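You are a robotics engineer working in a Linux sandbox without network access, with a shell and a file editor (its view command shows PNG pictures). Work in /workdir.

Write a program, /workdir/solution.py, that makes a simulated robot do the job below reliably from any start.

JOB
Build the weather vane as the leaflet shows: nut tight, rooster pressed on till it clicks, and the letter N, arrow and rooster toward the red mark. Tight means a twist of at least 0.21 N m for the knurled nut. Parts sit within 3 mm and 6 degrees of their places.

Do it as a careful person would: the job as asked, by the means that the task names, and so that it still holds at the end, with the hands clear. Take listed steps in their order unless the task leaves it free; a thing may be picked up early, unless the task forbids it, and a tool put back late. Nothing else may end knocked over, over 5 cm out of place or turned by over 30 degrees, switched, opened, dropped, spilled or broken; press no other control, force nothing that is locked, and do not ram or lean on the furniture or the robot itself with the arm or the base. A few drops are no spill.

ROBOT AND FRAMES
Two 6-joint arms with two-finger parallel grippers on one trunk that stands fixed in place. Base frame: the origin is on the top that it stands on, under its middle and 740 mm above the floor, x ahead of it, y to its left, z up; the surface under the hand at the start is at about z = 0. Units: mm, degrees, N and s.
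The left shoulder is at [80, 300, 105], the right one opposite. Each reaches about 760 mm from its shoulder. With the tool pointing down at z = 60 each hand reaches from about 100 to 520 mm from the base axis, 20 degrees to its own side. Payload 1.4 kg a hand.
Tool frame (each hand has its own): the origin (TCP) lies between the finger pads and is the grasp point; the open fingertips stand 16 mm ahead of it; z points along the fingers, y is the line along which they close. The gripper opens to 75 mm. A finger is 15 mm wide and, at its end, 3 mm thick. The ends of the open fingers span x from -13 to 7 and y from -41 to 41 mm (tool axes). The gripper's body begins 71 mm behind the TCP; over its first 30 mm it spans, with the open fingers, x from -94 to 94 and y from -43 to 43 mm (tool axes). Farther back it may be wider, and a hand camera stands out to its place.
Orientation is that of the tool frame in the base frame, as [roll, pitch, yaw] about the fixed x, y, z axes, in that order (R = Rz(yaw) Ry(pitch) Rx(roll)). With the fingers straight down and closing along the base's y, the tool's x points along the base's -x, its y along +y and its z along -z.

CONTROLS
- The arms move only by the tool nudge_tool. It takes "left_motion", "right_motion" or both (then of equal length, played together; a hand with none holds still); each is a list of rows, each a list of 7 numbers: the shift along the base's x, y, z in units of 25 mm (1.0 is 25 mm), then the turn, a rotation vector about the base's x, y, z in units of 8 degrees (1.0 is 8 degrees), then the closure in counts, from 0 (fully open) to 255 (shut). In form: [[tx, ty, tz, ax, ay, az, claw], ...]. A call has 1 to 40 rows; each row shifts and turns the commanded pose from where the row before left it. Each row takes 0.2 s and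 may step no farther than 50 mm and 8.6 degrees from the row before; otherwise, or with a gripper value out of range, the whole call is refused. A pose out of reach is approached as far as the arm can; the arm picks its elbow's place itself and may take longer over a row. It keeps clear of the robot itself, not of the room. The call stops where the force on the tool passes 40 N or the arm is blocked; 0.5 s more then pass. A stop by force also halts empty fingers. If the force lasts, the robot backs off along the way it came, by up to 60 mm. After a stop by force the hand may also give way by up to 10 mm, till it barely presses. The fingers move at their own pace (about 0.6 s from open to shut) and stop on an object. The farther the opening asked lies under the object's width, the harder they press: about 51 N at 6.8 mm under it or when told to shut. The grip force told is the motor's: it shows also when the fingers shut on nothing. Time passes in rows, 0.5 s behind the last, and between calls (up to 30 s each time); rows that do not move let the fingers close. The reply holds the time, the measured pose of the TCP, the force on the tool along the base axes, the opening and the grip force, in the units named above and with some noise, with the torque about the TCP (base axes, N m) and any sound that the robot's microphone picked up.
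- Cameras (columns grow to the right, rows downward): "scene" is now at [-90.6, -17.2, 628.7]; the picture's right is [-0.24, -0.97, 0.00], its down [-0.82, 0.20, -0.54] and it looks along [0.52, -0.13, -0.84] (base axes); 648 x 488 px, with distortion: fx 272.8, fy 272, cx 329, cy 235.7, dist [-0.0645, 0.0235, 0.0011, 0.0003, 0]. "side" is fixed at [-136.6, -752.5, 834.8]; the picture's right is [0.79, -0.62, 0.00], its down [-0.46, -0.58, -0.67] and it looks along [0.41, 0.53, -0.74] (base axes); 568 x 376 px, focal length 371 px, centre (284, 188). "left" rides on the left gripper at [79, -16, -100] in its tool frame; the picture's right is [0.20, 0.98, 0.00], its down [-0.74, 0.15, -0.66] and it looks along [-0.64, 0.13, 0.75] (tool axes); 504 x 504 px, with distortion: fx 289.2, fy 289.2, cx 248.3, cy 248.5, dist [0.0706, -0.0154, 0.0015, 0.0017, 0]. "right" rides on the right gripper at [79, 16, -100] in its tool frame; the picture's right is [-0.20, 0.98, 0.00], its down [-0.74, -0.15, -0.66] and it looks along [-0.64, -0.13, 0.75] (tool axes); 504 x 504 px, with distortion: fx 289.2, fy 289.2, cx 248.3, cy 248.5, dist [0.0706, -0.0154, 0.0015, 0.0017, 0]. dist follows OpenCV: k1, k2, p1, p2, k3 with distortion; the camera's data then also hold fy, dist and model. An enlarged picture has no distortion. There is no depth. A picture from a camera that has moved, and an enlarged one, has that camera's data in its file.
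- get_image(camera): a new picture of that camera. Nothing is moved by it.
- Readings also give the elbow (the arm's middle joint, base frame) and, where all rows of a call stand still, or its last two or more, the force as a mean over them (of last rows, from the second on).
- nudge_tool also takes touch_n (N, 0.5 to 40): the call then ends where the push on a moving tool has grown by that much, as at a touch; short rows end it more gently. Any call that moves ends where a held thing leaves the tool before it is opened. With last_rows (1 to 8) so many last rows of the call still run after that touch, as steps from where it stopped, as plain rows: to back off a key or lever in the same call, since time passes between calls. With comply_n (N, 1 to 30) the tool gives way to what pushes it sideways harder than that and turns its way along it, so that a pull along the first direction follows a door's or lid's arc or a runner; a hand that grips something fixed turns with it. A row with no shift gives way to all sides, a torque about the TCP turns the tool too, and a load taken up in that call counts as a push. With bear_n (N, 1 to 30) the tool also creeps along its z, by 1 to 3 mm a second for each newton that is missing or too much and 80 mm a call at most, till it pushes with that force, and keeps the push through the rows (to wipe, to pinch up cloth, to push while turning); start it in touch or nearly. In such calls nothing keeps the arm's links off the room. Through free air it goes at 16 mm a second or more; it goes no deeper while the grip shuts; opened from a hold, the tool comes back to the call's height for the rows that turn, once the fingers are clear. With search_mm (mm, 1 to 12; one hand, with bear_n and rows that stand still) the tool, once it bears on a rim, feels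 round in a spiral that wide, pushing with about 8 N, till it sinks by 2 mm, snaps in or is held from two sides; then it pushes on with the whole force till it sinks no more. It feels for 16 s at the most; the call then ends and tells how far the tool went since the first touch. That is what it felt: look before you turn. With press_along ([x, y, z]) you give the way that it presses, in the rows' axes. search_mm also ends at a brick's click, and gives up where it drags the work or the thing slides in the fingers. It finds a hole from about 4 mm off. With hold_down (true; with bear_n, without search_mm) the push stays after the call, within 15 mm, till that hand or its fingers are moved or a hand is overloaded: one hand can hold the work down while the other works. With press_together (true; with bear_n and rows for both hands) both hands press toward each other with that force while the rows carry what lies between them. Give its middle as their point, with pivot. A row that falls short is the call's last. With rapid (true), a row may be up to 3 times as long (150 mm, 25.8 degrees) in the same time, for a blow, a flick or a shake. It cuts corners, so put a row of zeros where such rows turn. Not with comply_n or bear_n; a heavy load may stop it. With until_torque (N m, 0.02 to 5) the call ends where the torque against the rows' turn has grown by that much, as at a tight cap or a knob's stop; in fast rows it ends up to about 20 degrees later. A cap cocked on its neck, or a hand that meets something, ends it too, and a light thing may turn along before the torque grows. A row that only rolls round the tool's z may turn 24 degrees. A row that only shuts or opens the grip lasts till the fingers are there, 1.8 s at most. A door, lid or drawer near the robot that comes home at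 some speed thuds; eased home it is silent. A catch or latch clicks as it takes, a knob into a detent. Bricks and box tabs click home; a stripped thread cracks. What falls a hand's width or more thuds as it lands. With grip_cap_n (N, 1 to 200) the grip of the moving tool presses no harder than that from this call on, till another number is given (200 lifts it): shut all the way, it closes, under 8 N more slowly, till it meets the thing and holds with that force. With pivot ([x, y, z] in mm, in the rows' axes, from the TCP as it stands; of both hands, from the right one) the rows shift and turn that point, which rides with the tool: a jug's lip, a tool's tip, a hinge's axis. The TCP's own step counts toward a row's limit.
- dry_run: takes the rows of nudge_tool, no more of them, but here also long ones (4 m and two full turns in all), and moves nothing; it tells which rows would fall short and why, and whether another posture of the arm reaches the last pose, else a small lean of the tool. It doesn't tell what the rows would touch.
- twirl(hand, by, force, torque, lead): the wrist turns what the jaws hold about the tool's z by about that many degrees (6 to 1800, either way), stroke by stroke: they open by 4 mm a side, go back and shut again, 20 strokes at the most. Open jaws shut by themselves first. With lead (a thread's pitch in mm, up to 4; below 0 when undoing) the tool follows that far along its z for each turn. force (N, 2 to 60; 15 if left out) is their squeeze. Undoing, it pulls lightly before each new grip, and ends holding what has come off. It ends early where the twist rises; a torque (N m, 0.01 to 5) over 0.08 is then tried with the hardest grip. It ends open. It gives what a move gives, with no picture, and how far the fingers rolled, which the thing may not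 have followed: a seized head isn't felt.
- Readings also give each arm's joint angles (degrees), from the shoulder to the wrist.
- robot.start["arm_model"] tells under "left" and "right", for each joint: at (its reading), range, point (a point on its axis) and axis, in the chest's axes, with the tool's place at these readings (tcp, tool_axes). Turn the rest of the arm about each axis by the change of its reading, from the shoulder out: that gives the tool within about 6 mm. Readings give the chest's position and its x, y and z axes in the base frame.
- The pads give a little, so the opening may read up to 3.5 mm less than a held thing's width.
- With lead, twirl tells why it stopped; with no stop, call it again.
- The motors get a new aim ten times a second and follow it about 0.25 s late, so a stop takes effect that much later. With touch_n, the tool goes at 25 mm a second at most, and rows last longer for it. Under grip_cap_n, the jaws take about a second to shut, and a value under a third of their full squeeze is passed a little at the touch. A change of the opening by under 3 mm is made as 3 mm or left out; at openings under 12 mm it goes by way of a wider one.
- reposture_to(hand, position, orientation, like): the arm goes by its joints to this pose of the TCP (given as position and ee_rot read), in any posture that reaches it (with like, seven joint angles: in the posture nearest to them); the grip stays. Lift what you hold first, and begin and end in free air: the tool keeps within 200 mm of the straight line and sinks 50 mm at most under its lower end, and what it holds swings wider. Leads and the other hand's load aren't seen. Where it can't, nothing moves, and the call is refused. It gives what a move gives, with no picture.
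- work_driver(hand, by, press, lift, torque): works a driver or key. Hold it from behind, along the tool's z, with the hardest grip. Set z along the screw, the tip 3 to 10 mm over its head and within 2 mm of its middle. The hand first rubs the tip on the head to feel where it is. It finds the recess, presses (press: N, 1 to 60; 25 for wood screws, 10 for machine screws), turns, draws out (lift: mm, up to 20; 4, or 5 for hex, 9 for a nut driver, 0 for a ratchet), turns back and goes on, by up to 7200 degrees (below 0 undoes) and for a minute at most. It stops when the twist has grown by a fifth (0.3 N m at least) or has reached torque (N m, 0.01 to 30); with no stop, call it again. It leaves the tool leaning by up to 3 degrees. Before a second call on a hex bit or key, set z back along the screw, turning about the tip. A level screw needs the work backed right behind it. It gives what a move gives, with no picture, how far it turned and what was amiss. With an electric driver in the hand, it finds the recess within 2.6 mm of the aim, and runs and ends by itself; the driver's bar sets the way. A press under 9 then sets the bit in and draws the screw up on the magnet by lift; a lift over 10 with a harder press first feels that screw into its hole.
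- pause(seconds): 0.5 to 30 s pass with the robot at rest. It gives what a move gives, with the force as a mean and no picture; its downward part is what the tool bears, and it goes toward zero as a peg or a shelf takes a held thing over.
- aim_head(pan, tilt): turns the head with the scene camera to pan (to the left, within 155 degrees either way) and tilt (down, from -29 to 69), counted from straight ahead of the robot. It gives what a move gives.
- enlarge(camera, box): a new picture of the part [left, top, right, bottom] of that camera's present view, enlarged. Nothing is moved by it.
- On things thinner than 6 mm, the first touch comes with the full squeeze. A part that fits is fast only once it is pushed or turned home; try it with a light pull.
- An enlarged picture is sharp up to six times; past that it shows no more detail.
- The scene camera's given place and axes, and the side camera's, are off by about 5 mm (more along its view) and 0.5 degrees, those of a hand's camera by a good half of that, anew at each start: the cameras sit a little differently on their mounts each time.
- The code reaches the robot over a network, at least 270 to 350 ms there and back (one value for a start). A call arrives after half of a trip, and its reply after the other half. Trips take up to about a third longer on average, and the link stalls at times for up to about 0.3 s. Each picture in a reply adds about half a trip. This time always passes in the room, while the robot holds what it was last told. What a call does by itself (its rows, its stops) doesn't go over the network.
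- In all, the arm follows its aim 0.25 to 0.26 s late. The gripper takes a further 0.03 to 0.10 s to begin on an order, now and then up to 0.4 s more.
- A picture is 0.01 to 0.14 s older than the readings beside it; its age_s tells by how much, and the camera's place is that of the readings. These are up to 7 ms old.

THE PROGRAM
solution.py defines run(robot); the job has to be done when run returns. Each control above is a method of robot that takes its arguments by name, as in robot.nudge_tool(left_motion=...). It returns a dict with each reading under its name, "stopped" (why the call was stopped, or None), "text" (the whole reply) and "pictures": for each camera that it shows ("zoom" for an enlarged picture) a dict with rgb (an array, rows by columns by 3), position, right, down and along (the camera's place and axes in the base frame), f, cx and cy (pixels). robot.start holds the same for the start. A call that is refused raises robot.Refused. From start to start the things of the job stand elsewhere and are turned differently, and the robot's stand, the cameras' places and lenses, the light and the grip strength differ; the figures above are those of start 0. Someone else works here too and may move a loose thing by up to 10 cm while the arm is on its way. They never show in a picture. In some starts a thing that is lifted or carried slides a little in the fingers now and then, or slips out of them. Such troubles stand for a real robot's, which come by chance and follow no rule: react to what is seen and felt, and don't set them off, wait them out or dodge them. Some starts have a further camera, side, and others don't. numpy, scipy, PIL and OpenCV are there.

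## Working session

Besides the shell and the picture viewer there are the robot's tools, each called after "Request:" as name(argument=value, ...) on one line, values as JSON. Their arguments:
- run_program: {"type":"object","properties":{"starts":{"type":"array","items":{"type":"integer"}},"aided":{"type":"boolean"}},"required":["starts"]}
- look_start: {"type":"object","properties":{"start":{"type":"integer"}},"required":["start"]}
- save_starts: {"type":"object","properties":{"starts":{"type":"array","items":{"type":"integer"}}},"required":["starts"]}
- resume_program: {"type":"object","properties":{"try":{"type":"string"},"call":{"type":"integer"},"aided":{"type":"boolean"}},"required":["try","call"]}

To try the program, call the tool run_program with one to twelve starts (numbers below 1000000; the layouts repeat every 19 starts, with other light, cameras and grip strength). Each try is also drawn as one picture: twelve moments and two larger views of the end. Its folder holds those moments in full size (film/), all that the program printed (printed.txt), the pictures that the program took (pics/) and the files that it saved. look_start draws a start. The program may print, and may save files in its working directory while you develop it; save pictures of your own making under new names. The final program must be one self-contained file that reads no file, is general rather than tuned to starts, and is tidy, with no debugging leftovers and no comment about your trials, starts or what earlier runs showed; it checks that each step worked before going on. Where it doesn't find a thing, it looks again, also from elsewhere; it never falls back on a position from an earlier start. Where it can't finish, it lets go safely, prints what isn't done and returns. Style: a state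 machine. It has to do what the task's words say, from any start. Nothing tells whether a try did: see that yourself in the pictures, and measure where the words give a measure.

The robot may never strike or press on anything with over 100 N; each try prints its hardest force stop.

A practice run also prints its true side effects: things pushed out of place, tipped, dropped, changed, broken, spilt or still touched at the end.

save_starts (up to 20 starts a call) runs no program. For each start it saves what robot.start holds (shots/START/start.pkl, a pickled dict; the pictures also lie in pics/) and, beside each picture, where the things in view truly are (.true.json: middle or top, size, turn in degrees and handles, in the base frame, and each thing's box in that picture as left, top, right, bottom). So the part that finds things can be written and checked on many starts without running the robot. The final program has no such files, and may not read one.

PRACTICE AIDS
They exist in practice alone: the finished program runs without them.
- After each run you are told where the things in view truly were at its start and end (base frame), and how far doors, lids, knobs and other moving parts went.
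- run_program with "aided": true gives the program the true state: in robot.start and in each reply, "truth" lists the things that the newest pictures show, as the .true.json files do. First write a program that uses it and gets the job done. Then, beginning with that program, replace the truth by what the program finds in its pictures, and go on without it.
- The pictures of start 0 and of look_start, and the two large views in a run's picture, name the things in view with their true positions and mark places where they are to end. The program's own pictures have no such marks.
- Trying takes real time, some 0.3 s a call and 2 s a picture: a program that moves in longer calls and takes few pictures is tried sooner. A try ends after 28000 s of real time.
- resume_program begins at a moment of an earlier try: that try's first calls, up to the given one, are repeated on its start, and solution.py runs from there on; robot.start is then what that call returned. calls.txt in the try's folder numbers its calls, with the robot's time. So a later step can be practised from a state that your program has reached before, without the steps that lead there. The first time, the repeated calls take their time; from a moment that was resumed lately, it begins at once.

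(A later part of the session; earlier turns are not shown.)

```bash
cd /workdir && cat src/s59_hunt.py src/s60_skills.py
```

```text
# ---------------------------------------------------------------- finding a part that has fallen or been moved

GROUNDS = ("base", "holder", "stand")  # flat things on which a part may come to lie
LYING = np.array([2, 2, 3, 3, 3, 3])


def grounds_at(rig, points):
    """The base or the holder, if these points are on it or next to it."""
    return [thing for thing in map(rig.things.get, GROUNDS[:2]) if thing.solids()[0].distance(points).min() < 25]


def open_pixels(rig, view, eye):
    """Which pixels of a picture may show a lost part."""
    return uncovered(view, eye, rig.faces(*(rig.things[name] for name in GROUNDS)))


def blots(rig, camera, part, near, tried):
    """Places within reach where a picture shows the part's colour and nothing is known to be, each with its worth."""
    view, eye, base = rig.picture(camera), camera.pose(), SHAPES["base"].faces
    alike = base if part.colour == COPPER else base[base[..., 2].max(1) > 15]
    free = open_pixels(rig, view, eye) & uncovered(view, eye, carry(rig.things["base"].pose(), alike))
    free = cv2.erode(free, np.ones((5, 5), np.uint8))
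    spots = grid(range(-100, 750, 4), range(-900, 900, 4), 12)
    maps, bare = colour_maps(view, eye, free), uncovered(view, eye, rig.faces())
    shown = read(view, eye, (maps > 0) * free, spots, part.colour) * (shoulder_distance(spots) < REACH + 60)
    shown *= outside(STAND + rig.things["leaflet"].solids() + rig.things["can"].solids(), spots)
    density, off_table = (cv2.GaussianBlur(values.reshape(-1, 450).astype(np.float32), (0, 0), blur).ravel() for values, blur in
                          ((shown, part.size / 10), (read(view, eye, (maps < 0) * bare, spots, TABLE), 15)))
    worth = np.minimum(density * 4, 0.5) + density / 4 - norm((spots - near)[:, :2]) / 1000 - 2 * np.maximum(off_table - 0.25, 0)
    worth[density < 0.02] = -np.inf
    for spot in tried:
        worth[norm(spots - spot) < part.size + 10] -= 0.4
    while worth.max() > -1:
        close = norm(spots - spots[worth.argmax()]) < 1.5 * part.size + 15
        yield worth.max(), np.average(spots[close], 0, shown[close] + 1e-6)
        worth[close] = -np.inf


class Site:
    """Pictures of the place where a part seems to lie, sampled at the cells of a box so that many poses can be tried."""

    def __init__(self, part, spot):
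        self.part, self.shape, self.sights = part, SHAPES[part.name], []
        self.cell, self.spot = np.clip(part.size / 11, 2, 4.5), np.r_[spot[:2], 0]
        self.reach, self.rise = int((24 + 0.55 * part.size) / self.cell), int(32 / self.cell)
        self.points = self.shape.hull(3)
        self.middle = (self.points.min(0) + self.points.max(0)) / 2
        self.marks = self.middle + part.size * np.diag([not self.shape.round, not self.shape.round, 1])
        self.span = int(norm(self.points - self.middle).max() / self.cell) + 3
        self.extent = self.spot + circle(self.reach * self.cell + part.size, 15)
        self.sparse, stride = copy.copy(self.shape), len(self.shape.sharp) // 120 + 1
        self.sparse.sharp, self.sparse.smooth = self.shape.sharp[::stride], self.shape.smooth[::stride]

    def add(self, view, eye, faces, free):
        """Notes for each cell and each of twelve directions how much this picture looks like an edge of the part there."""
        side = np.arange(-self.reach - self.span, self.reach + self.span + 1)
        cells = grid(np.arange(-3, 2 * self.span + self.rise), side, side)[:, ::-1] * self.cell + self.spot
        wide = np.ones((2 * int(0.6 * self.cell * view.focal[0] / norm(eye[:3, 3] - self.spot)) + 1,) * 2, np.uint8)
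        colour = cv2.dilate(colour_maps(view, eye, free)[self.part.colour], wide, iterations=2)
        maps = [(cv2.dilate(response * free, wide) * (0.75 + 0.25 * colour) - 0.25) * free for response in view.responses(1)]
        volume = (read(view, eye, np.array(maps), cells, slice(None)) * 100).astype(np.int8).reshape(12, -1, len(side), len(side))
        windows = np.lib.stride_tricks.sliding_window_view(volume, (self.rise, *[2 * self.reach + 1] * 2), (1, 2, 3))
        self.sights.append((view, inverse(eye), carry(inverse(eye), faces), windows))

    def best_place(self, rot):
        """The score and the pose of the part's best place when it is turned like this."""
        where, total = pose(rot, self.spot - np.r_[(rot @ self.middle)[:2], (self.points @ rot[2]).min()]), 0
        for _, eye, _, windows in self.sights:
            points, normals, _, _ = self.sparse.outline_from(inverse(eye @ where)[:3, 3])
            x, y = (eye[:2, :3] @ rot) @ normals.T
            cells = np.round((carry(where, points) - self.spot) / self.cell).astype(int) + (self.span, self.span, 3)
            total += windows[(np.round(np.arctan2(y, x) / DEG / 15).astype(int) % 12, *cells.T[::-1])].sum(0, np.int16)
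        z, y, x = np.unravel_index(total.argmax(), total.shape)
        return total.max(), shift(*np.array([x - self.reach, y - self.reach, z]) * self.cell) @ where

    def guesses(self, random):
        """Likely poses, the best first: turns are drawn, mostly near the natural rests, and then near the best so far."""
        rests = np.array([rest[:3, :3] for rest in self.part.rests + [np.eye(4)]])
        rots, found = rz(random.uniform(0, 360, 1500)) @ rests[random.integers(len(rests), size=1500)], []
        spread = random.choice((3, 12, 25, 80), (1500, 1))
        for count, repeats, step in ((100, 7, 7), (40, 10, 3), (8, 0, 0)):
            rots = Rotation.from_rotvec(random.normal(size=(len(rots), 3)) * spread * DEG).as_matrix() @ rots
            ranked, found = sorted(found + [self.best_place(rot) for rot in rots], key=lambda entry: -entry[0]), []
            marks = np.zeros((0, 3, 3))
            for score, where in ranked:
                if len(found) < count and (norm(marks - carry(where, self.marks)).max(1) > 2.5 * self.cell).all():
                    found.append((score, where))
                    marks = np.vstack([marks, [carry(where, self.marks)]])
            rots, spread = np.repeat([where[:3, :3] for _, where in found], repeats, 0), step
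        return [where for _, where in found]

    def fit(self, where):
        """The evidence for a pose in all the pictures, the share of its edges that are found, and the refined pose."""
        covariance, matches = np.diag(np.square([self.cell] * 3 + [4, 4, 4])), []
        for view, eye, faces, _ in self.sights:
            turn = np.kron(np.eye(2), eye[:3, :3])
            mine, noise = turn @ covariance @ turn.T, np.diag(np.square([1, 1, 1, 0.5, 0.5, 0.5]))
            matches.append(match := Match(view, self.shape, eye @ where, mine + noise, faces))
            where = moved(where, turn.T @ mine @ np.linalg.solve(mine + noise, difference(match.pose, eye @ where)))
            gain = mine @ np.linalg.solve(np.eye(6) + match.information @ (mine + noise), match.information)
            covariance = turn.T @ (mine - gain @ mine) @ turn
        found, counts = np.array([(match.found, match.count) for match in matches]).T
        return (found - 0.5) @ counts, found @ counts / (counts.sum() + 10), where

    def best(self, random):
        """The share of edges found, and the pose, for the way of lying that has the most evidence."""
        return max((self.fit(where) for where in self.guesses(random)), key=lambda fit: fit[0])[1:]


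def views_all_round(rig, site):
    """Cameras on a site from several sides; near a shoulder a hand can only look back at it, or the head has to."""
    distance = 170 + site.part.size
    wishes = (0, 0, distance + 20), *grid((-55, 55), 20, distance), *grid((-70, 70), -35, distance)
    yield from close_views(rig, site.extent, *wishes)
    for arm in rig.arms.values():
        park(rig, arm)
    yield head_on(rig, site.spot)


def make_sure(rig, part, spot):
    """Looks closely from several sides at a spot; if the part lies there, its pose is known afterwards."""
    thing, site, found = rig.things[part.name], Site(part, spot), 0
    thing.forget()
    thing.suspect(shift(*spot) @ part.rests[0], 1)
    for camera in itertools.islice(views_all_round(rig, site), 3):
        view = rig.picture(camera, site.extent, 0)
        for ground in grounds_at(rig, site.extent):
            rig.observe(camera, view, ground, LOOSE.get(ground.name))
        site.add(view, camera.pose(), rig.faces(), open_pixels(rig, view, camera.pose()))
        if len(site.sights) > 1:
            found, where = site.best(rig.random)
            if found < 0.5:
                break
    if found > 0.6:
        thing.put(None, where, LYING)
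        if look(rig, camera, {thing: None}, margin=20) or not rig.in_view(camera, thing):
            lies_flat(rig, part)
            rig.fence.admit(where[:3, 3])
            return True
    thing.forget()
    return False


def lies_flat(rig, part):
    """A part that seems to lie on the table in one of its natural ways is taken to do so exactly."""
    thing = rig.things[part.name]
    where = thing.pose()
    if thing.points()[:, 2].min() < 3.5:
        ups = np.array([(rest @ symmetry)[2, :3] for rest in part.rests for symmetry in part.symmetries])
        up = where[:3, :3] @ ups[np.argmax(ups @ where[2, :3])]
        flat = up[2] > np.cos(3 * DEG) and not (thing.shape.sphere and abs(where[2, 2]) < 0.9)
        if flat:
            middle = thing.points().mean(0)
            where = shift(*middle) @ pose(from_rotvec(np.cross(up, UP) / DEG)) @ shift(*-middle) @ where
        where = shift(z=-carry(where, thing.shape.hull(2))[:, 2].min()) @ where
        rig.belief.learn(thing.pose, where, np.diag([0, 0, 4, flat, flat, 0]))


def hunt(rig, part, near, first):
    """Finds a part that was lost near a place, with the first cameras and then from ever more places."""
    tried, near = [], near * (1, 1, 0)
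    rig.things[part.name].forget()
    for count, camera in enumerate(itertools.chain(first, view_from_above(rig, near + circle(90, 10)), all_views(rig, []))):
        for worth, spot in [*itertools.islice(blots(rig, camera, part, near, tried), 2)]:
            if worth > 0.5 - count / 25:
                tried.append(spot)
                if make_sure(rig, part, spot):
                    return
    raise Trouble(f"the {part.name} is nowhere to be seen")


# ---------------------------------------------------------------- picking and placing

SLID = np.array([2.5, 0.5, 2.5, 1.5, 4, 1.5])  # how far a thing may slide between the fingers, in the tool's axes
NUDGED = np.array([4, 4, 0.5, 1, 1, 4])
ASKEW = np.array([1, 1, 4, 3, 3, 5])
SWUNG = np.array([0, 0, 0, 0, 0, 12])
LOOSE = {"arrow": SWUNG, "holder": NUDGED}
MIRRORING = ("mast", "rooster")  # their long, grazing faces take on the look of what is behind them
WEIGHTS = {"mast": 2.3}  # N


def slid(thing):
    """A ball slides, but nothing turns it, and the reflections on it must not be taken for the rims of a tilted bore."""
    return SLID * (1, 1, 1, 0.2, 0.2, 0.2) if thing.shape.sphere else SLID


def borne(rig, host):
    return [thing for thing in rig.things.values() if thing.parent is host]


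def around(rig, host, thing, doubt):
    """The doubts with which to look at a thing and, before it, at its host, at what bears that and at what else that bears."""
    if isinstance(host, Thing):
        others = host.bearers()[-2:] + borne(rig, host)
    else:
        others = [] if host else grounds_at(rig, thing.points())
    doubts = {other: LOOSE.get(other.name, ADRIFT if other is host else None) for other in others if other is not thing}
    return {**doubts, thing: doubt}


def reach_for(rig, thing, leg):
    """Brings the open fingers round a part, looking on the way, since it may have been moved."""
    arm, camera, (symmetry, skew) = leg.arm, rig.cameras[leg.arm.hand], leg.side
    tool, opening = spin(skew) @ leg.hold.tool, leg.hold.opening + 1.5 * abs(skew)
    thing.pass_to(thing.parent, symmetry)
    planned, in_hand = thing.pose(), isinstance(thing.parent, Arm)
    doubt = slid(thing) if in_hand else NUDGED + TIPPY.get(thing.name, 0)
    least = 0.43 if thing.name in MIRRORING and thing.parent is rig.things["holder"] else ENOUGH

    def look_again():
        if thing not in look(rig, camera, around(rig, thing.parent, thing, doubt), thing.points(), 20, least):
            thing.lost = not in_hand
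            raise Trouble(f"the {thing.name} is not where it was")
        if norm(thing.pose()[:3, 3] - planned[:3, 3]) > 15:
            raise Trouble(f"the {thing.name} has moved")

    rig.travel(arm, planned @ tool @ STANDOFF, opening, stop_short=True)
    if not rig.in_view(camera, thing):
        for _ in views_of(rig, arm, thing.points(), (0, 25, 220)):
            look_again()
        rig.travel(arm, thing.pose() @ tool @ STANDOFF, opening)
    for stages in ((50, 24), (0,)):
        if rig.in_view(camera, thing):
            look_again()
        way = np.array(approach(thing.pose() @ tool))
        if Space(arm.hand, round(opening), rig.solids(thing)).clearance(backward(arm.hand, way), tips=0).min() < 0:
            raise Trouble(f"there is no room to take the {thing.name} like this")
        rig.glide(arm, *[thing.pose() @ tool @ shift(z=-back) for back in stages], mm=12)
    rig.settle(arm, thing.pose() @ tool, 1.4)
    if leg.hold.further:
        rig.play(arm, eased([arm.aim, arm.aim @ shift(z=leg.hold.further)], 3, 3))


def take(rig, thing, leg):
    """Shuts the fingers, which centre and square the part, and lifts it free or has the other hand let go of it."""
    arm, hold = leg.arm, leg.hold
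    rig.grip(arm, 0, grip_cap_n=200)
    if abs(arm.gap - hold.width + 1.2) > 3.3:
        rig.grip(arm, hold.opening)
        raise Trouble(f"the fingers missed the {thing.name}")
    parent, anchor = thing.parent, thing.relative()
    if isinstance(parent, Thing):
        rig.unsettle(parent)
    thing.pass_to(arm, spin(leg.side[1]))
    arm.load, arm.grasp = thing, arm.gap
    squared = 0 if thing.shape.sphere else 1
    rig.belief.loosen(thing.name, (0.7, 3, 0.7, 1 + 2 * squared, 1.5, 1 + 2 * squared), thing.anchor[:3, :3].T)
    rig.belief.learn(lambda: thing.relative() @ hold.tool, np.eye(4), np.diag([0, 2, 0, 2 * squared, 0, 2 * squared]))
    if isinstance(parent, Arm):
        withdraw(rig, parent, 16, 50)
    elif not draw_up(rig, arm, thing.entry + 16, WEIGHTS.get(thing.name, 0.5)):
        arm.load = None
        thing.put(parent, anchor, ON_TABLE / 4, thing.entry)
        rig.grip(arm, hold.opening)
        raise Trouble(f"the {thing.name} is stuck")


def withdraw(rig, arm, spare=13, back=35):
    """Opens the fingers a little and takes them straight back."""
    arm.load = None
    rig.grip(arm, arm.gap + spare)
    rig.glide(arm, arm.pose() @ shift(z=-back), mm=10)


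def draw_up(rig, arm, height, weight):
    """Lifts the held part straight up; the joints' aims lead for its weight, since a sagging wrist wedges it in its slot."""
    start, point = arm.read, arm.load.relative()[:3, 3]
    joints = backward(arm.hand, np.array([shift(z=rise) @ start for rise in np.r_[0, np.arange(0, height, 3), height]]))
    for pull in (weight, weight + 2.5):
        way = [forward(arm.hand, q - give(arm.hand, q, point) * pull) for q in joints]
        rig.play(arm, way[:2] + eased(way[1:], 8, 3))
        if norm(arm.read[:3, 3] - start[:3, 3] - height * UP) < 7.5 + 2 * (pull - weight):
            return True
        rig.play(arm, eased([way[-1], way[0], start], 8, 3))
    return False


def side_view(rig, arm, points, postures=(), angle=90):
    """Sends the other hand, or else the head, to see the points at this angle to this hand's line of sight."""
    best = bearing_of(points.mean(0) - rig.cameras[arm.hand].pose()[:3, 3]) + angle
    options = grid(range(-180, 180, 15), (20, 32, 44, 55, 65), (170, 220, 280, 350, 430))
    costs = 2.5 * np.sin((options[:, 0] - best) * DEG) ** 2 + np.abs(options[:, 1] - 48) / 40 + options[:, 2] / 200
    return go_to_see(rig, rig.other(arm), points, options, costs, postures) or head_on(rig, points.mean(0))


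def look_at_load(rig, arm):
    """Finds how the part lies in the fingers, where it may have slid; false if it should show and does not."""
    def others():
        yield head_on(rig, arm.load.pose()[:3, 3])
        yield side_view(rig, arm, arm.load.points())

    own = rig.cameras[arm.hand]
    if look(rig, own, {arm.load: slid(arm.load)}, margin=12) or not rig.in_view(own, arm.load):
        return True
    return any(look(rig, camera, {arm.load: 3 * SLID}, margin=36) for camera in itertools.chain([own], others()))


def at_fingertips(leg):
    """Whether a round part has slid so far that the fingers no longer reach round it."""
    return leg.arm.load.shape.round and norm((leg.arm.load.relative() @ leg.hold.tool)[:3, 3]) > 8


def put_down(rig, arm):
    """Lowers a part until it or the hand touches something, and lets go of it."""
    lowest = min(arm.load.points()[:, 2].min(), arm.pose()[2, 3] - 10)
    rig.glide(arm, shift(z=-max(lowest, 0) - 3) @ arm.pose(), mm=3, touch_n=8)
    rig.relax(arm)
    arm.load.forget()
    withdraw(rig, arm)


def goal_of(leg, rise, aside=(0, 0)):
    """The tool's pose when the held part is this far above its seat."""
    return leg.berth.pose() @ spin(leg.turn) @ shift(*aside, rise) @ leg.berth.rest @ inverse(leg.arm.load.relative())


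def offset(leg):
    """Where the held part is, counted from its seat."""
    return carry(inverse(leg.berth.pose() @ spin(leg.turn)), leg.arm.load.pose()[:3, 3]) - leg.berth.rest[:3, 3]


def glance(rig, leg, camera, wide=1):
    """One look at the held part together with what it goes on; returns what was seen."""
    thing = leg.arm.load
    points = carry(thing.pose(), np.vstack([circle(15, -35), circle(15, 40)]))
    return set(look(rig, camera, around(rig, leg.berth.host, thing, slid(thing) * wide), points, 20 * wide))


def watch(rig, leg):
    """The cameras that see the held part go in: one from the side, and the hand's own.

    Where the hand's own shows nothing but the part, the other hand first looks in its stead.
    """
    arm, berth, own = leg.arm, leg.berth, rig.cameras[leg.arm.hand]
    points = carry(berth.pose(), circle(12, berth.mouth()) + np.arange(-2, 6)[:, None] * UP * 3)
    low = goal_of(leg, berth.shortfall(leg.hold))
    postures = backward(arm.hand, np.array([low, low @ STANDOFF]))
    if glance(rig, leg, own) <= {arm.load}:
        glance(rig, leg, side_view(rig, arm, points, postures, 0))
    return [side_view(rig, arm, points, postures), own]


def inspect(rig, leg, cameras):
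    """Looks at the held part together with what it goes on, and more widely if either fails to show.

    The mast, which cannot have been moved, may be hidden or show only by what sits on it.
    """
    thing, host = leg.arm.load, leg.berth.host
    seen, marks, missed = set(), {host, *borne(rig, host)} if leg.berth.threaded() else {host}, False
    for wide in (1, 3):
        for camera in cameras if wide == 1 else cameras + [head_on(rig, thing.pose()[:3, 3])]:
            shown = glance(rig, leg, camera, wide)
            missed |= thing not in shown and rig.in_view(camera, thing)
            seen |= shown
        if thing in seen and seen & marks and not missed:
            return
    for needed in [thing] if leg.berth.threaded() else [thing, host]:
        if needed not in seen:
            raise Trouble(f"the {needed.name} is not to be seen")


def near_side(leg):
    """An offset toward the wrist: the chamfer on that side steers the soft arm, whereas the one beyond would lock it."""
    wrist = links(leg.arm.hand, leg.arm.true_joints())[2][0]
    return 2.0 * unit(carry(inverse(leg.berth.pose() @ spin(leg.turn)), wrist) - leg.berth.entry * UP)[:2]


def line_up(rig, leg, cameras, rise, aside):
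    """Brings the held part down to this height over its seat, step by step, until it is seen to be in line."""
    arm = leg.arm
    for _ in range(6):
        inspect(rig, leg, cameras)
        at, off = offset(leg), difference(goal_of(leg, rise, aside), arm.pose())
        if norm(at[:2] - aside) < 1.2 and abs(at[2] - rise) < 2.5 and norm(off[3:]) < 1.5:
            break
        if arm.room(goal := goal_of(leg, rise + 3 * (norm(at[:2] - aside) > 3), aside)) < -5:
            raise Trouble(f"the {arm.hand} arm cannot hold the {arm.load.name} in line")
        rig.settle(arm, goal, tries=3)


def lower(rig, leg, aside=np.zeros(2)):
    """Takes the part down as far as the hand can go, or until it touches; the offset ends once it is in."""
    rises = np.linspace(offset(leg)[2], leg.berth.shortfall(leg.hold) - 2, 9)[1:]
    shares = np.clip((rises - leg.berth.entry + 12) / 6, 0, 1)
    rig.push(leg.arm, *[goal_of(leg, rise, aside * share) for rise, share in zip(rises, shares)], mm=5, touch_n=15)
    if leg.berth.host:
        rig.unsettle(leg.berth.host)


def lift_clear(rig, arm, berth, above=HOVER):
    """Lifts the held part straight up if it is in or on the berth."""
    at = arm.load.pose()[:3, 3] - berth.place()[:3, 3]
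    if norm(at[:2]) < 25 and at[2] < berth.entry + above - 2:
        rig.glide(arm, *[shift(z=rise) @ arm.pose() for rise in np.linspace(0, berth.entry + above - at[2], 5)], mm=8)


def let_go(rig, leg):
    rig.relax(leg.arm)
    leg.berth.receive(leg.arm.load, leg.turn)
    withdraw(rig, leg.arm)


def confirm(rig, thing, cameras):
    """Whether a part is seen where it has been put: by these cameras, or else from other places."""
    def others():
        yield head_on(rig, thing.pose()[:3, 3])
        for arm in rig.arms.values():
            park(rig, rig.other(arm))
            yield from views_of(rig, arm, thing.points(), (-40, 35, 200), (40, 35, 200))

    doubt = ASKEW + LOOSE.get(thing.name, 0) if thing.parent else NUDGED + TIPPY.get(thing.name, 0)
    doubts, thing.evidence = around(rig, thing.parent, thing, doubt), 0
    return any(thing in look(rig, camera, doubts, thing.points(), 20, 0.6) and thing.evidence > 0
               for camera in itertools.chain(cameras, others()))
```

```bash
cd /workdir && cat src/s50_rig.py src/s35_belief.py
```

```text
# ---------------------------------------------------------------- moving and looking

PLAY = {"base": 0, "holder": (0.8, 0.8, 0, 0, 0, 0.4), "mast": (0.25, 0.25, 0.1, 0.6, 0.6, 1),
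        "cross": (0.3, 0.3, 0.2, 0.8, 0.8, 1.5), "arrow": (0.3, 0.3, 0.2, 0.8, 0.8, 2)}
ADRIFT = np.array([3, 3, 3, 0.8, 0.8, 1.5])  # how far from where it is expected even a thing that cannot be moved may show
ENOUGH = 0.55  # the share of a thing's edges that a picture must show
LOW_THINGS = 40  # travel stays above whatever may lie unseen on the table


def claw_for(gap):
    return int(np.clip(round(255 * (1 - gap / 75)), 0, 255))


def eased(poses, mm, degrees):
    """Poses along a densely given path, one to a row, beginning and ending slowly."""
    steps = np.array([difference(b, a) for a, b in zip(poses, poses[1:])])
    along = np.r_[0, np.cumsum(np.maximum(norm(steps[:, :3]) / mm, norm(steps[:, 3:]) / degrees) + 1e-9)]
    count = 1
    while (speeds := np.minimum(np.minimum(np.arange(count) + 1, count - np.arange(count)) / 3, 1)).sum() < along[-1]:
        count += 1
    places = np.interp(np.cumsum(speeds) / speeds.sum() * along[-1], along, np.arange(len(poses)))
    return [moved(poses[k], steps[k] * (place - k)) for place, k in zip(places, np.minimum(places.astype(int), len(steps) - 1))]


class Rig:
    """The robot together with all that is believed about it and about the things around it."""

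    def __init__(self, robot):
        self.robot, self.belief = robot, Belief()
        self.clicked = self.thudded = False  # whether these sounds have been heard
        self.things = {name: Thing(self.belief, name) for name in SHAPES}
        self.arms = {hand: Arm(self.belief, hand, robot.start) for hand in HANDS}
        self.cameras = {name: Camera(self.belief, name, robot.start["pictures"][name], self.arms.get(name))
                        for name in ("scene", *HANDS)}
        self.fence, self.random = Fence(), np.random.default_rng(0)
        for arm in self.arms.values():
            self.fence.admit(SHOULDER[arm.hand])
            self.fence.admit(arm.read[:3, 3])

    def other(self, arm):
        return self.arms[HANDS[arm.hand == "right"]]

    def note(self, reply):
        for arm in self.arms.values():
            arm.update(reply)
        self.clicked |= "snap" in reply["text"]
        self.thudded |= "thud" in reply["text"]
        return reply

    # Moves. Poses are true poses of the tool unless they are called readings.

    def play(self, arm, readings, **options):
        """Leads the arm's aim through these readings, one to a row; the reply of the last call is returned."""
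        steps = [difference(b, a) for a, b in zip([arm.aim] + readings, readings)]
        rows = [[float(value) for value in (*step[:3] / 25, *step[3:] / 8, arm.claw)] for step in steps]
        for first in range(0, len(rows), 40):
            reply = self.note(self.robot.nudge_tool(**{arm.hand + "_motion": rows[first:first + 40]}, **options))
            stopped = reply["stopped"] or "out of reach" in reply["text"] and "at the end of its reach"
            arm.aim = arm.read if stopped else readings[:first + 40][-1]
            if arm.load and not arm.holding():
                raise Trouble(f"the {arm.load.name} slipped out of the fingers")
            if stopped and (options or not reply["stopped"] and norm(difference(readings[-1], arm.read)) < 8):
                break
            if stopped:
                raise Trouble(f"the {arm.hand} arm stopped: {stopped}")
        return reply

    def push(self, arm, *poses, mm=15, degrees=5, **options):
        """Moves the aim straight from pose to pose, whether or not the soft arm can follow."""
        return self.play(arm, eased([arm.aim] + [arm.reading_for(where) for where in poses], mm, degrees), **options)

    def glide(self, arm, *poses, **options):
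        """Moves a tool that is in free air straight from pose to pose, making up for what it trails its aim."""
        arm.aim = arm.read
        return self.push(arm, *poses, **options)

    def relax(self, arm):
        """Takes back what the aim has been pushed beyond the tool."""
        self.play(arm, eased([arm.aim, arm.read], 8, 3))

    def settle(self, arm, where, mm=1.0, tries=4):
        """Corrects for sag and friction until the tool rests at the pose."""
        wound = np.zeros(6)
        for _ in range(tries):
            off = difference(arm.reading_for(where), arm.read)
            if norm(off[:3]) < mm and norm(off[3:]) < 0.7 * mm:
                break
            if "out of reach" in self.glide(arm, where)["text"] and norm(difference(where, arm.pose())[:3]) > 2.5:
                raise Trouble(f"the {arm.hand} arm does not reach")
            wound += difference(arm.aim, arm.read)
            if norm(wound[:3]) > 10 or dot(arm.force, unit(off[:3])) < -15:
                arm.aim = moved(arm.read, wound)
                raise Trouble(f"something is in the way of the {arm.hand} hand")

    def solids(self, *without):
        return [solid for thing in self.things.values() if thing not in without for solid in thing.solids()] + [self.fence]

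    def space(self, arm, gap=None, postures=()):
        """The room for this arm's travel, with what it holds; the other arm is going to take the postures."""
        load = as_balls(carry(arm.load.relative(), arm.load.shape.hull(10)), 3) if arm.load else np.zeros((0, 4))
        return Space(arm.hand, round(arm.gap if gap is None else gap), self.solids(arm.load),
                     [self.other(arm).true_joints(), *postures], load, LOW_THINGS)

    def travel(self, arm, where, gap=None, stop_short=False):
        """Takes the tool clear of everything to a pose, or only to the start of the last, straight stretch.

        The fingers take the new gap only after the hand has backed out into the open.
        """
        space, speed = self.space(arm, gap), (42, 8) if not arm.load else (15, 4) if arm.load.shape.round else (28, 6)
        out, before = self.space(arm).way_out(arm, arm.pose(), space), space.way_out(arm, where, space)
        ends = backward(arm.hand, np.array([out, before]))
        way = space.route(*ends, 22) or space.route(*ends, 12)
        if way is None:
            raise Trouble(f"there is no clear way for the {arm.hand} arm")
        if norm(difference(out, arm.pose())) > 3:
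            self.glide(arm, out, mm=20)
        corners, readings = [arm.joints] + [arm.joints_for(forward(arm.hand, joints)) for joints in way], []
        for a, b in zip(corners, corners[1:]):
            postures = np.linspace(a, b, int(np.abs(b - a).max() / 3) + 2)
            readings += eased([forward(arm.hand, joints) for joints in postures], *speed)
        if not stop_short:
            readings += eased([readings[-1], arm.reading_for(where)], 20, 5)
        arm.aim, arm.claw = arm.read, arm.claw if gap is None else claw_for(gap)
        self.play(arm, readings)

    def grip(self, arm, gap, **options):
        arm.claw = claw_for(gap)
        return self.play(arm, [arm.aim], **options)

    # Looks.

    def picture(self, camera, points=None, margin=10):
        """A new picture, enlarged around the points if there are any."""
        if points is None:
            view = View(self.robot.get_image(camera=camera.name)["pictures"][camera.name])
        else:
            view = View(self.robot.enlarge(camera=camera.name, box=camera.box(points, margin))["pictures"]["zoom"])
        if camera.arm:
            camera.arm.set_read(view.given @ inverse(camera.mount))
        else:
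            camera.mount = view.given
        for arm in self.arms.values():
            if arm is camera.arm or arm.load:
                arm.refresh()
        return view

    def faces(self, *without):
        """All that can hide a thing from a camera."""
        return np.vstack([arm.faces() for arm in self.arms.values() if arm not in without]
                         + [carry(thing.pose(), thing.shape.faces) for thing in self.things.values()
                            if thing not in without and thing.known() and thing.name not in TALL])

    def in_view(self, camera, thing):
        """Whether a good part of a thing should show in a camera's picture."""
        eye, pixels = inverse(camera.pose()), camera.pixels(thing.points())
        inside = ((pixels > 10) & (pixels < camera.size - 10)).all(1)
        return (inside & ~hidden(carry(eye, thing.points()), carry(eye, self.faces(thing)))).mean() > 0.4

    def match(self, camera, view, thing, doubt=0):
        """Lays a thing on a picture, allowing that it has moved by the doubt (mm and degrees, in its parent's axes)."""
        expected, covariance = self.belief.expect(lambda: inverse(camera.pose()) @ thing.pose())
        covariance += model_noise(expected)
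        eye = inverse(camera.pose())
        root = np.kron(np.eye(2), (eye @ thing.parent.pose() if thing.parent else eye)[:3, :3]) * doubt
        match = Match(view, thing.shape, expected, covariance + root @ root.T, carry(eye, self.faces(thing)))
        match.surprise = match.distance(covariance)
        return match

    def observe(self, camera, view, thing, doubt=None, least=ENOUGH):
        """Learns a thing's pose from a picture, where it is expected or else within the doubt; tells whether it was seen.

        A thing that cannot have moved is believed to be off its place only if it shows plainly there.
        """
        match, movable, widened = self.match(camera, view, thing), doubt is not None and doubt is not ADRIFT, False
        if doubt is not None and match.count and (match.found < 0.8 or match.surprise > 4):
            wider = self.match(camera, view, thing, doubt)
            gain = wider.found * min(wider.count / match.count / 0.85, 1) - match.credit()
            if gain > (-0.01 if match.surprise > 4 else max(0.08, 16 / match.count)) and (movable or wider.plain()):
                match, widened = wider, True
        thing.evidence += (match.credit() - 0.5) * match.count
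        if match.credit() < (0.63 if isinstance(thing.parent, Arm) else least) or match.count < 25:
            return False
        if widened and movable:
            self.belief.loosen(thing.name, doubt, thing.anchor[:3, :3].T)
        elif match.surprise > 3.5:
            if not (movable or match.plain()):
                return False
            times = min(match.surprise / 3.5, 2)
            self.belief.loosen((camera.name, "drift" if camera.arm else "mount"), np.multiply(Arm.DRIFT, times))
            self.unsettle(thing, times)
        self.belief.learn(lambda: inverse(camera.pose()) @ thing.pose(), match.pose, match.information, match.pull,
                          model_noise(match.pose))
        return True

    def unsettle(self, thing, times=1):
        """A thing has been touched: it, and all that bears it, may have shifted within its play."""
        for bearer in thing.bearers():
            self.belief.loosen(bearer.name, np.multiply(PLAY.get(bearer.name, (0.3, 0.3, 0.2, 0.7, 0.7, 1)), times))

    def calibrate_camera(self, arm):
        """Finds how a hand's camera sits on its mount from the fingers in its picture."""
        camera, fingers = self.cameras[arm.hand], finger_shape(arm.gap)
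        view = self.picture(camera, carry(arm.pose(), fingers.hull()), 12)
        match = Match(view, fingers, *self.belief.expect(lambda: inverse(camera.seat())), np.zeros((0, 3, 3)))
        if match.found > 0.5:
            self.belief.learn(lambda: inverse(camera.seat()), match.pose, match.information, match.pull,
                              np.diag(np.square([0.2, 0.6, 0.8, 0.5, 0.5, 0.3])))
        return match.found > 0.5


# ---------------------------------------------------------------- what is believed about the robot and the things

class Belief:
    """Jointly Gaussian knowledge of named groups of six numbers (mm and degrees)."""

    def __init__(self):
        self.mean, self.covariance, self.places, self.used = np.zeros(0), np.zeros((0, 0)), {}, set()

    def __getitem__(self, name):
        self.used.add(name)
        return self.mean[self.places[name]]

    def fade(self, name, share, spread):
        """Keeps only a share of what is known about a group; the rest is drawn anew with this spread."""
        if name not in self.places:
            self.places[name] = slice(len(self.mean), len(self.mean) + 6)
            self.mean, self.covariance = np.pad(self.mean, (0, 6)), np.pad(self.covariance, (0, 6))
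        place = self.places[name]
        self.mean[place] *= share
        self.covariance[place] *= share
        self.covariance[:, place] *= share
        self.loosen(name, np.multiply(spread, np.sqrt(1 - share ** 2)))

    def loosen(self, name, spread, axes=np.eye(3)):
        """Adds this spread, along and about the given axes, to a group."""
        root = np.kron(np.eye(2), axes) * spread
        self.covariance[self.places[name], self.places[name]] += root @ root.T

    def slopes(self, function):
        """The pose that the function gives, and how it changes with each number."""
        self.used = set()
        value, slopes = function(), np.zeros((6, len(self.mean)))
        for k in [k for name in self.used for k in range(len(self.mean))[self.places[name]]]:
            self.mean[k] += 1e-3
            other = function()
            self.mean[k] -= 1e-3
            turn = other[:3, :3] @ value[:3, :3].T
            slopes[:, k] = np.r_[other[:3, 3] - value[:3, 3], turn[[2, 0, 1], [1, 2, 0]] / DEG] * 1e3
        return value, slopes

    def expect(self, function):
        value, slopes = self.slopes(function)
        return value, slopes @ self.covariance @ slopes.T

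    def redefine(self, name, slopes):
        """The group now stands for the deviation of another quantity, which has these slopes."""
        change = np.eye(len(self.mean))
        change[self.places[name]] = slopes
        self.covariance = change @ self.covariance @ change.T
        self.mean[self.places[name]] = 0

    def learn(self, function, seen, information, pull=np.zeros(6), noise=np.zeros((6, 6))):
        """Takes in that the function's pose was seen at this pose, with this information and remaining pull."""
        before = self.mean.copy()
        for _ in range(4):
            value, slopes = self.slopes(function)
            off = difference(value, seen) + slopes @ (before - self.mean)
            link = self.covariance @ slopes.T
            gain = link @ np.linalg.inv(np.eye(6) + information @ (slopes @ link + noise))
            step = before + gain @ (pull - information @ off) - self.mean
            self.mean += step
            if np.abs(step).max() < 0.7:
                break
        self.covariance -= gain @ information @ link.T
        self.covariance = (self.covariance + self.covariance.T) / 2


ON_TABLE = np.array([8, 8, 0.2, 0.15, 0.15, 4])


class Thing:
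    """A thing whose pose is believed relative to its parent: the table (None), another thing or an arm."""

    def __init__(self, belief, name):
        self.belief, self.name, self.shape = belief, name, SHAPES[name]
        self.evidence = 0  # edge points that pictures have shown, less those that they have failed to show
        self.forget()

    def put(self, parent, anchor, spread, entry=0):
        """The thing is at the anchor, give or take the spread in its parent's axes, and comes free when lifted by entry."""
        self.parent, self.anchor, self.entry, self.lost = parent, anchor, entry, False
        self.belief.fade(self.name, 0, 0)
        self.belief.loosen(self.name, spread, anchor[:3, :3].T)

    def forget(self):
        self.put(None, shift(z=-2000), ON_TABLE)
        self.lost, self.hint = True, 0

    def suspect(self, where, hint):
        """A lost thing is kept where most speaks for it, so that the arms avoid that place and look at it."""
        if hint > self.hint:
            self.anchor, self.hint = where, hint

    def known(self):
        return not any(bearer.lost for bearer in self.bearers())

    def relative(self):
        return self.anchor @ twist(self.belief[self.name])

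    def pose(self):
        return self.parent.pose() @ self.relative() if self.parent else self.relative()

    def pass_to(self, parent, symmetry=np.eye(4)):
        """Changes the parent, or the choice among frames in which the thing looks the same, and keeps what is known."""
        def relative():
            return (inverse(parent.pose()) @ self.pose() if parent else self.pose()) @ symmetry

        anchor = relative()
        self.belief.redefine(self.name, self.belief.slopes(lambda: inverse(anchor) @ relative())[1])
        self.parent, self.anchor = parent, anchor

    def bearers(self):
        """The things that this one rests on, from below, and then itself."""
        return (self.parent.bearers() if isinstance(self.parent, Thing) else []) + [self]

    def points(self):
        return carry(self.pose(), self.shape.hull())

    def solids(self):
        where = self.pose()
        return [solid.at(where) for solid in self.shape.solids]


class Arm:
    """An arm's readings, and the errors that lie between them and where its tool and camera truly are."""
    DRIFT = (1.2, 1.2, 1.2, 0.25, 0.25, 0.25)

    def __init__(self, belief, hand, reply):
        self.belief, self.hand, self.claw = belief, hand, 0
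        self.load, self.grasp = None, 0  # what the hand holds, and the gap at which it took it
        self.update(reply)
        self.looked, self.aim = self.joints, self.read
        for name, spread in (("joints", (1.5, 1.5, 1.5, 2, 2.5, 2.5)), ("foot", (4, 2.5, 3, 0.5, 0.7, 0.5)),
                             ("flange", (2.5, 2.5, 4, 0.3, 0.3, 0.3)), ("drift", self.DRIFT)):
            belief.fade((hand, name), 0, spread)

    def update(self, reply):
        roll, pitch, yaw = reply[self.hand + "_ee_rot"]
        self.set_read(pose(rz(yaw) @ ry(pitch) @ rx(roll), reply[self.hand + "_position"]))
        self.gap = reply[self.hand + "_finger_gap"]
        self.force = np.array(reply.get(self.hand + "_mean force") or reply[self.hand + "_contact_force"], float)
        self.torque = np.array(reply[self.hand + "_torque"], float)

    def holding(self):
        return self.gap > max(self.grasp - 6, 2)

    def set_read(self, read):
        self.read, self.joints = read, backward(self.hand, read)

    def memory(self, joints):
        """How much of the error found at the last look still holds at these joint angles."""
        return np.exp(-(norm(joints - self.looked) / 45) ** 2)

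    def refresh(self):
        """Before a look: the error that no model explains has changed with the posture."""
        if norm(self.joints - self.looked) > 0.3:
            self.belief.fade((self.hand, "drift"), 0.98 * self.memory(self.joints), self.DRIFT)
            self.looked = self.joints

    def _ends(self, joints):
        foot = shift(*SHOULDER[self.hand])
        return (foot @ twist(self.belief[self.hand, "foot"]) @ inverse(foot),
                twist(self.belief[self.hand, "flange"] + self.belief[self.hand, "drift"] * self.memory(joints)))

    def pose(self):
        foot, flange = self._ends(self.joints)
        return foot @ forward(self.hand, self.joints + self.belief[self.hand, "joints"]) @ flange

    def joints_for(self, where):
        """The joint readings at which the tool truly has this pose."""
        joints = self.looked
        for _ in range(2):
            foot, flange = self._ends(joints)
            joints = backward(self.hand, inverse(foot) @ where @ inverse(flange)) - self.belief[self.hand, "joints"]
        return joints

    def room(self, poses):
        """Degrees left to the nearest joint limit, for many poses of the tool."""
        foot, flange = self._ends(self.joints)
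        joints = backward(self.hand, inverse(foot) @ poses @ inverse(flange))
        return joint_room(self.hand, joints - self.belief[self.hand, "joints"])

    def reading_for(self, where):
        return forward(self.hand, self.joints_for(where))

    def true_joints(self):
        return backward(self.hand, self.pose())

    def faces(self):
        frames = [pose(rot, at) for at, rot in links(self.hand, self.true_joints())]
        return np.vstack([carry(frame, faces) for frame, faces in zip(frames, (*ARM_FACES, hand_faces(self.hand, self.gap)))])


class Camera:
    """The scene camera, or one that rides on an arm."""

    def __init__(self, belief, name, picture, arm=None):
        self.belief, self.name, self.arm = belief, name, arm
        view = View(picture)
        self.mount = inverse(arm.read) @ view.given if arm else view.given
        self.size, self.distortion = view.size, np.array(picture.get("dist", np.zeros(5)), float)
        self.matrix = np.r_[np.c_[np.diag(view.focal), view.centre], [(0, 0, 1)]]
        belief.fade((name, "mount"), 0, (2.7, 2.7, 5, 0.5, 0.5, 0.5) if arm else (5, 5, 9, 0.5, 0.5, 0.5))

    def seat(self):
        return self.mount @ twist(self.belief[self.name, "mount"])

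    def pose(self):
        return self.arm.pose() @ self.seat() if self.arm else self.seat()

    def pixels(self, points):
        """Where points appear in the full, distorted picture."""
        seen = carry(inverse(self.pose()), points)
        rays = np.c_[np.clip(seen[:, :2] / np.maximum(seen[:, 2:], 1), -1.5, 1.5), np.ones(len(seen))]
        return cv2.projectPoints(rays, np.zeros(3), np.zeros(3), self.matrix, self.distortion)[0][:, 0]

    def box(self, points, margin):
        """The part of the picture that holds these points with a margin (mm) around them."""
        pixels = np.clip(self.pixels(points), 0, self.size)
        low, high = pixels.min(0), pixels.max(0)
        spare = 2 * margin * self.matrix[0, 0] / norm(np.mean(points, 0) - self.pose()[:3, 3])
        size = np.clip(((high - low + spare) / self.size).max(), 1 / 6, 1) * self.size
        corner = np.clip((low + high - size) / 2, 0, self.size - size)
        return [float(value) for value in (*corner, *(corner + size))]
```

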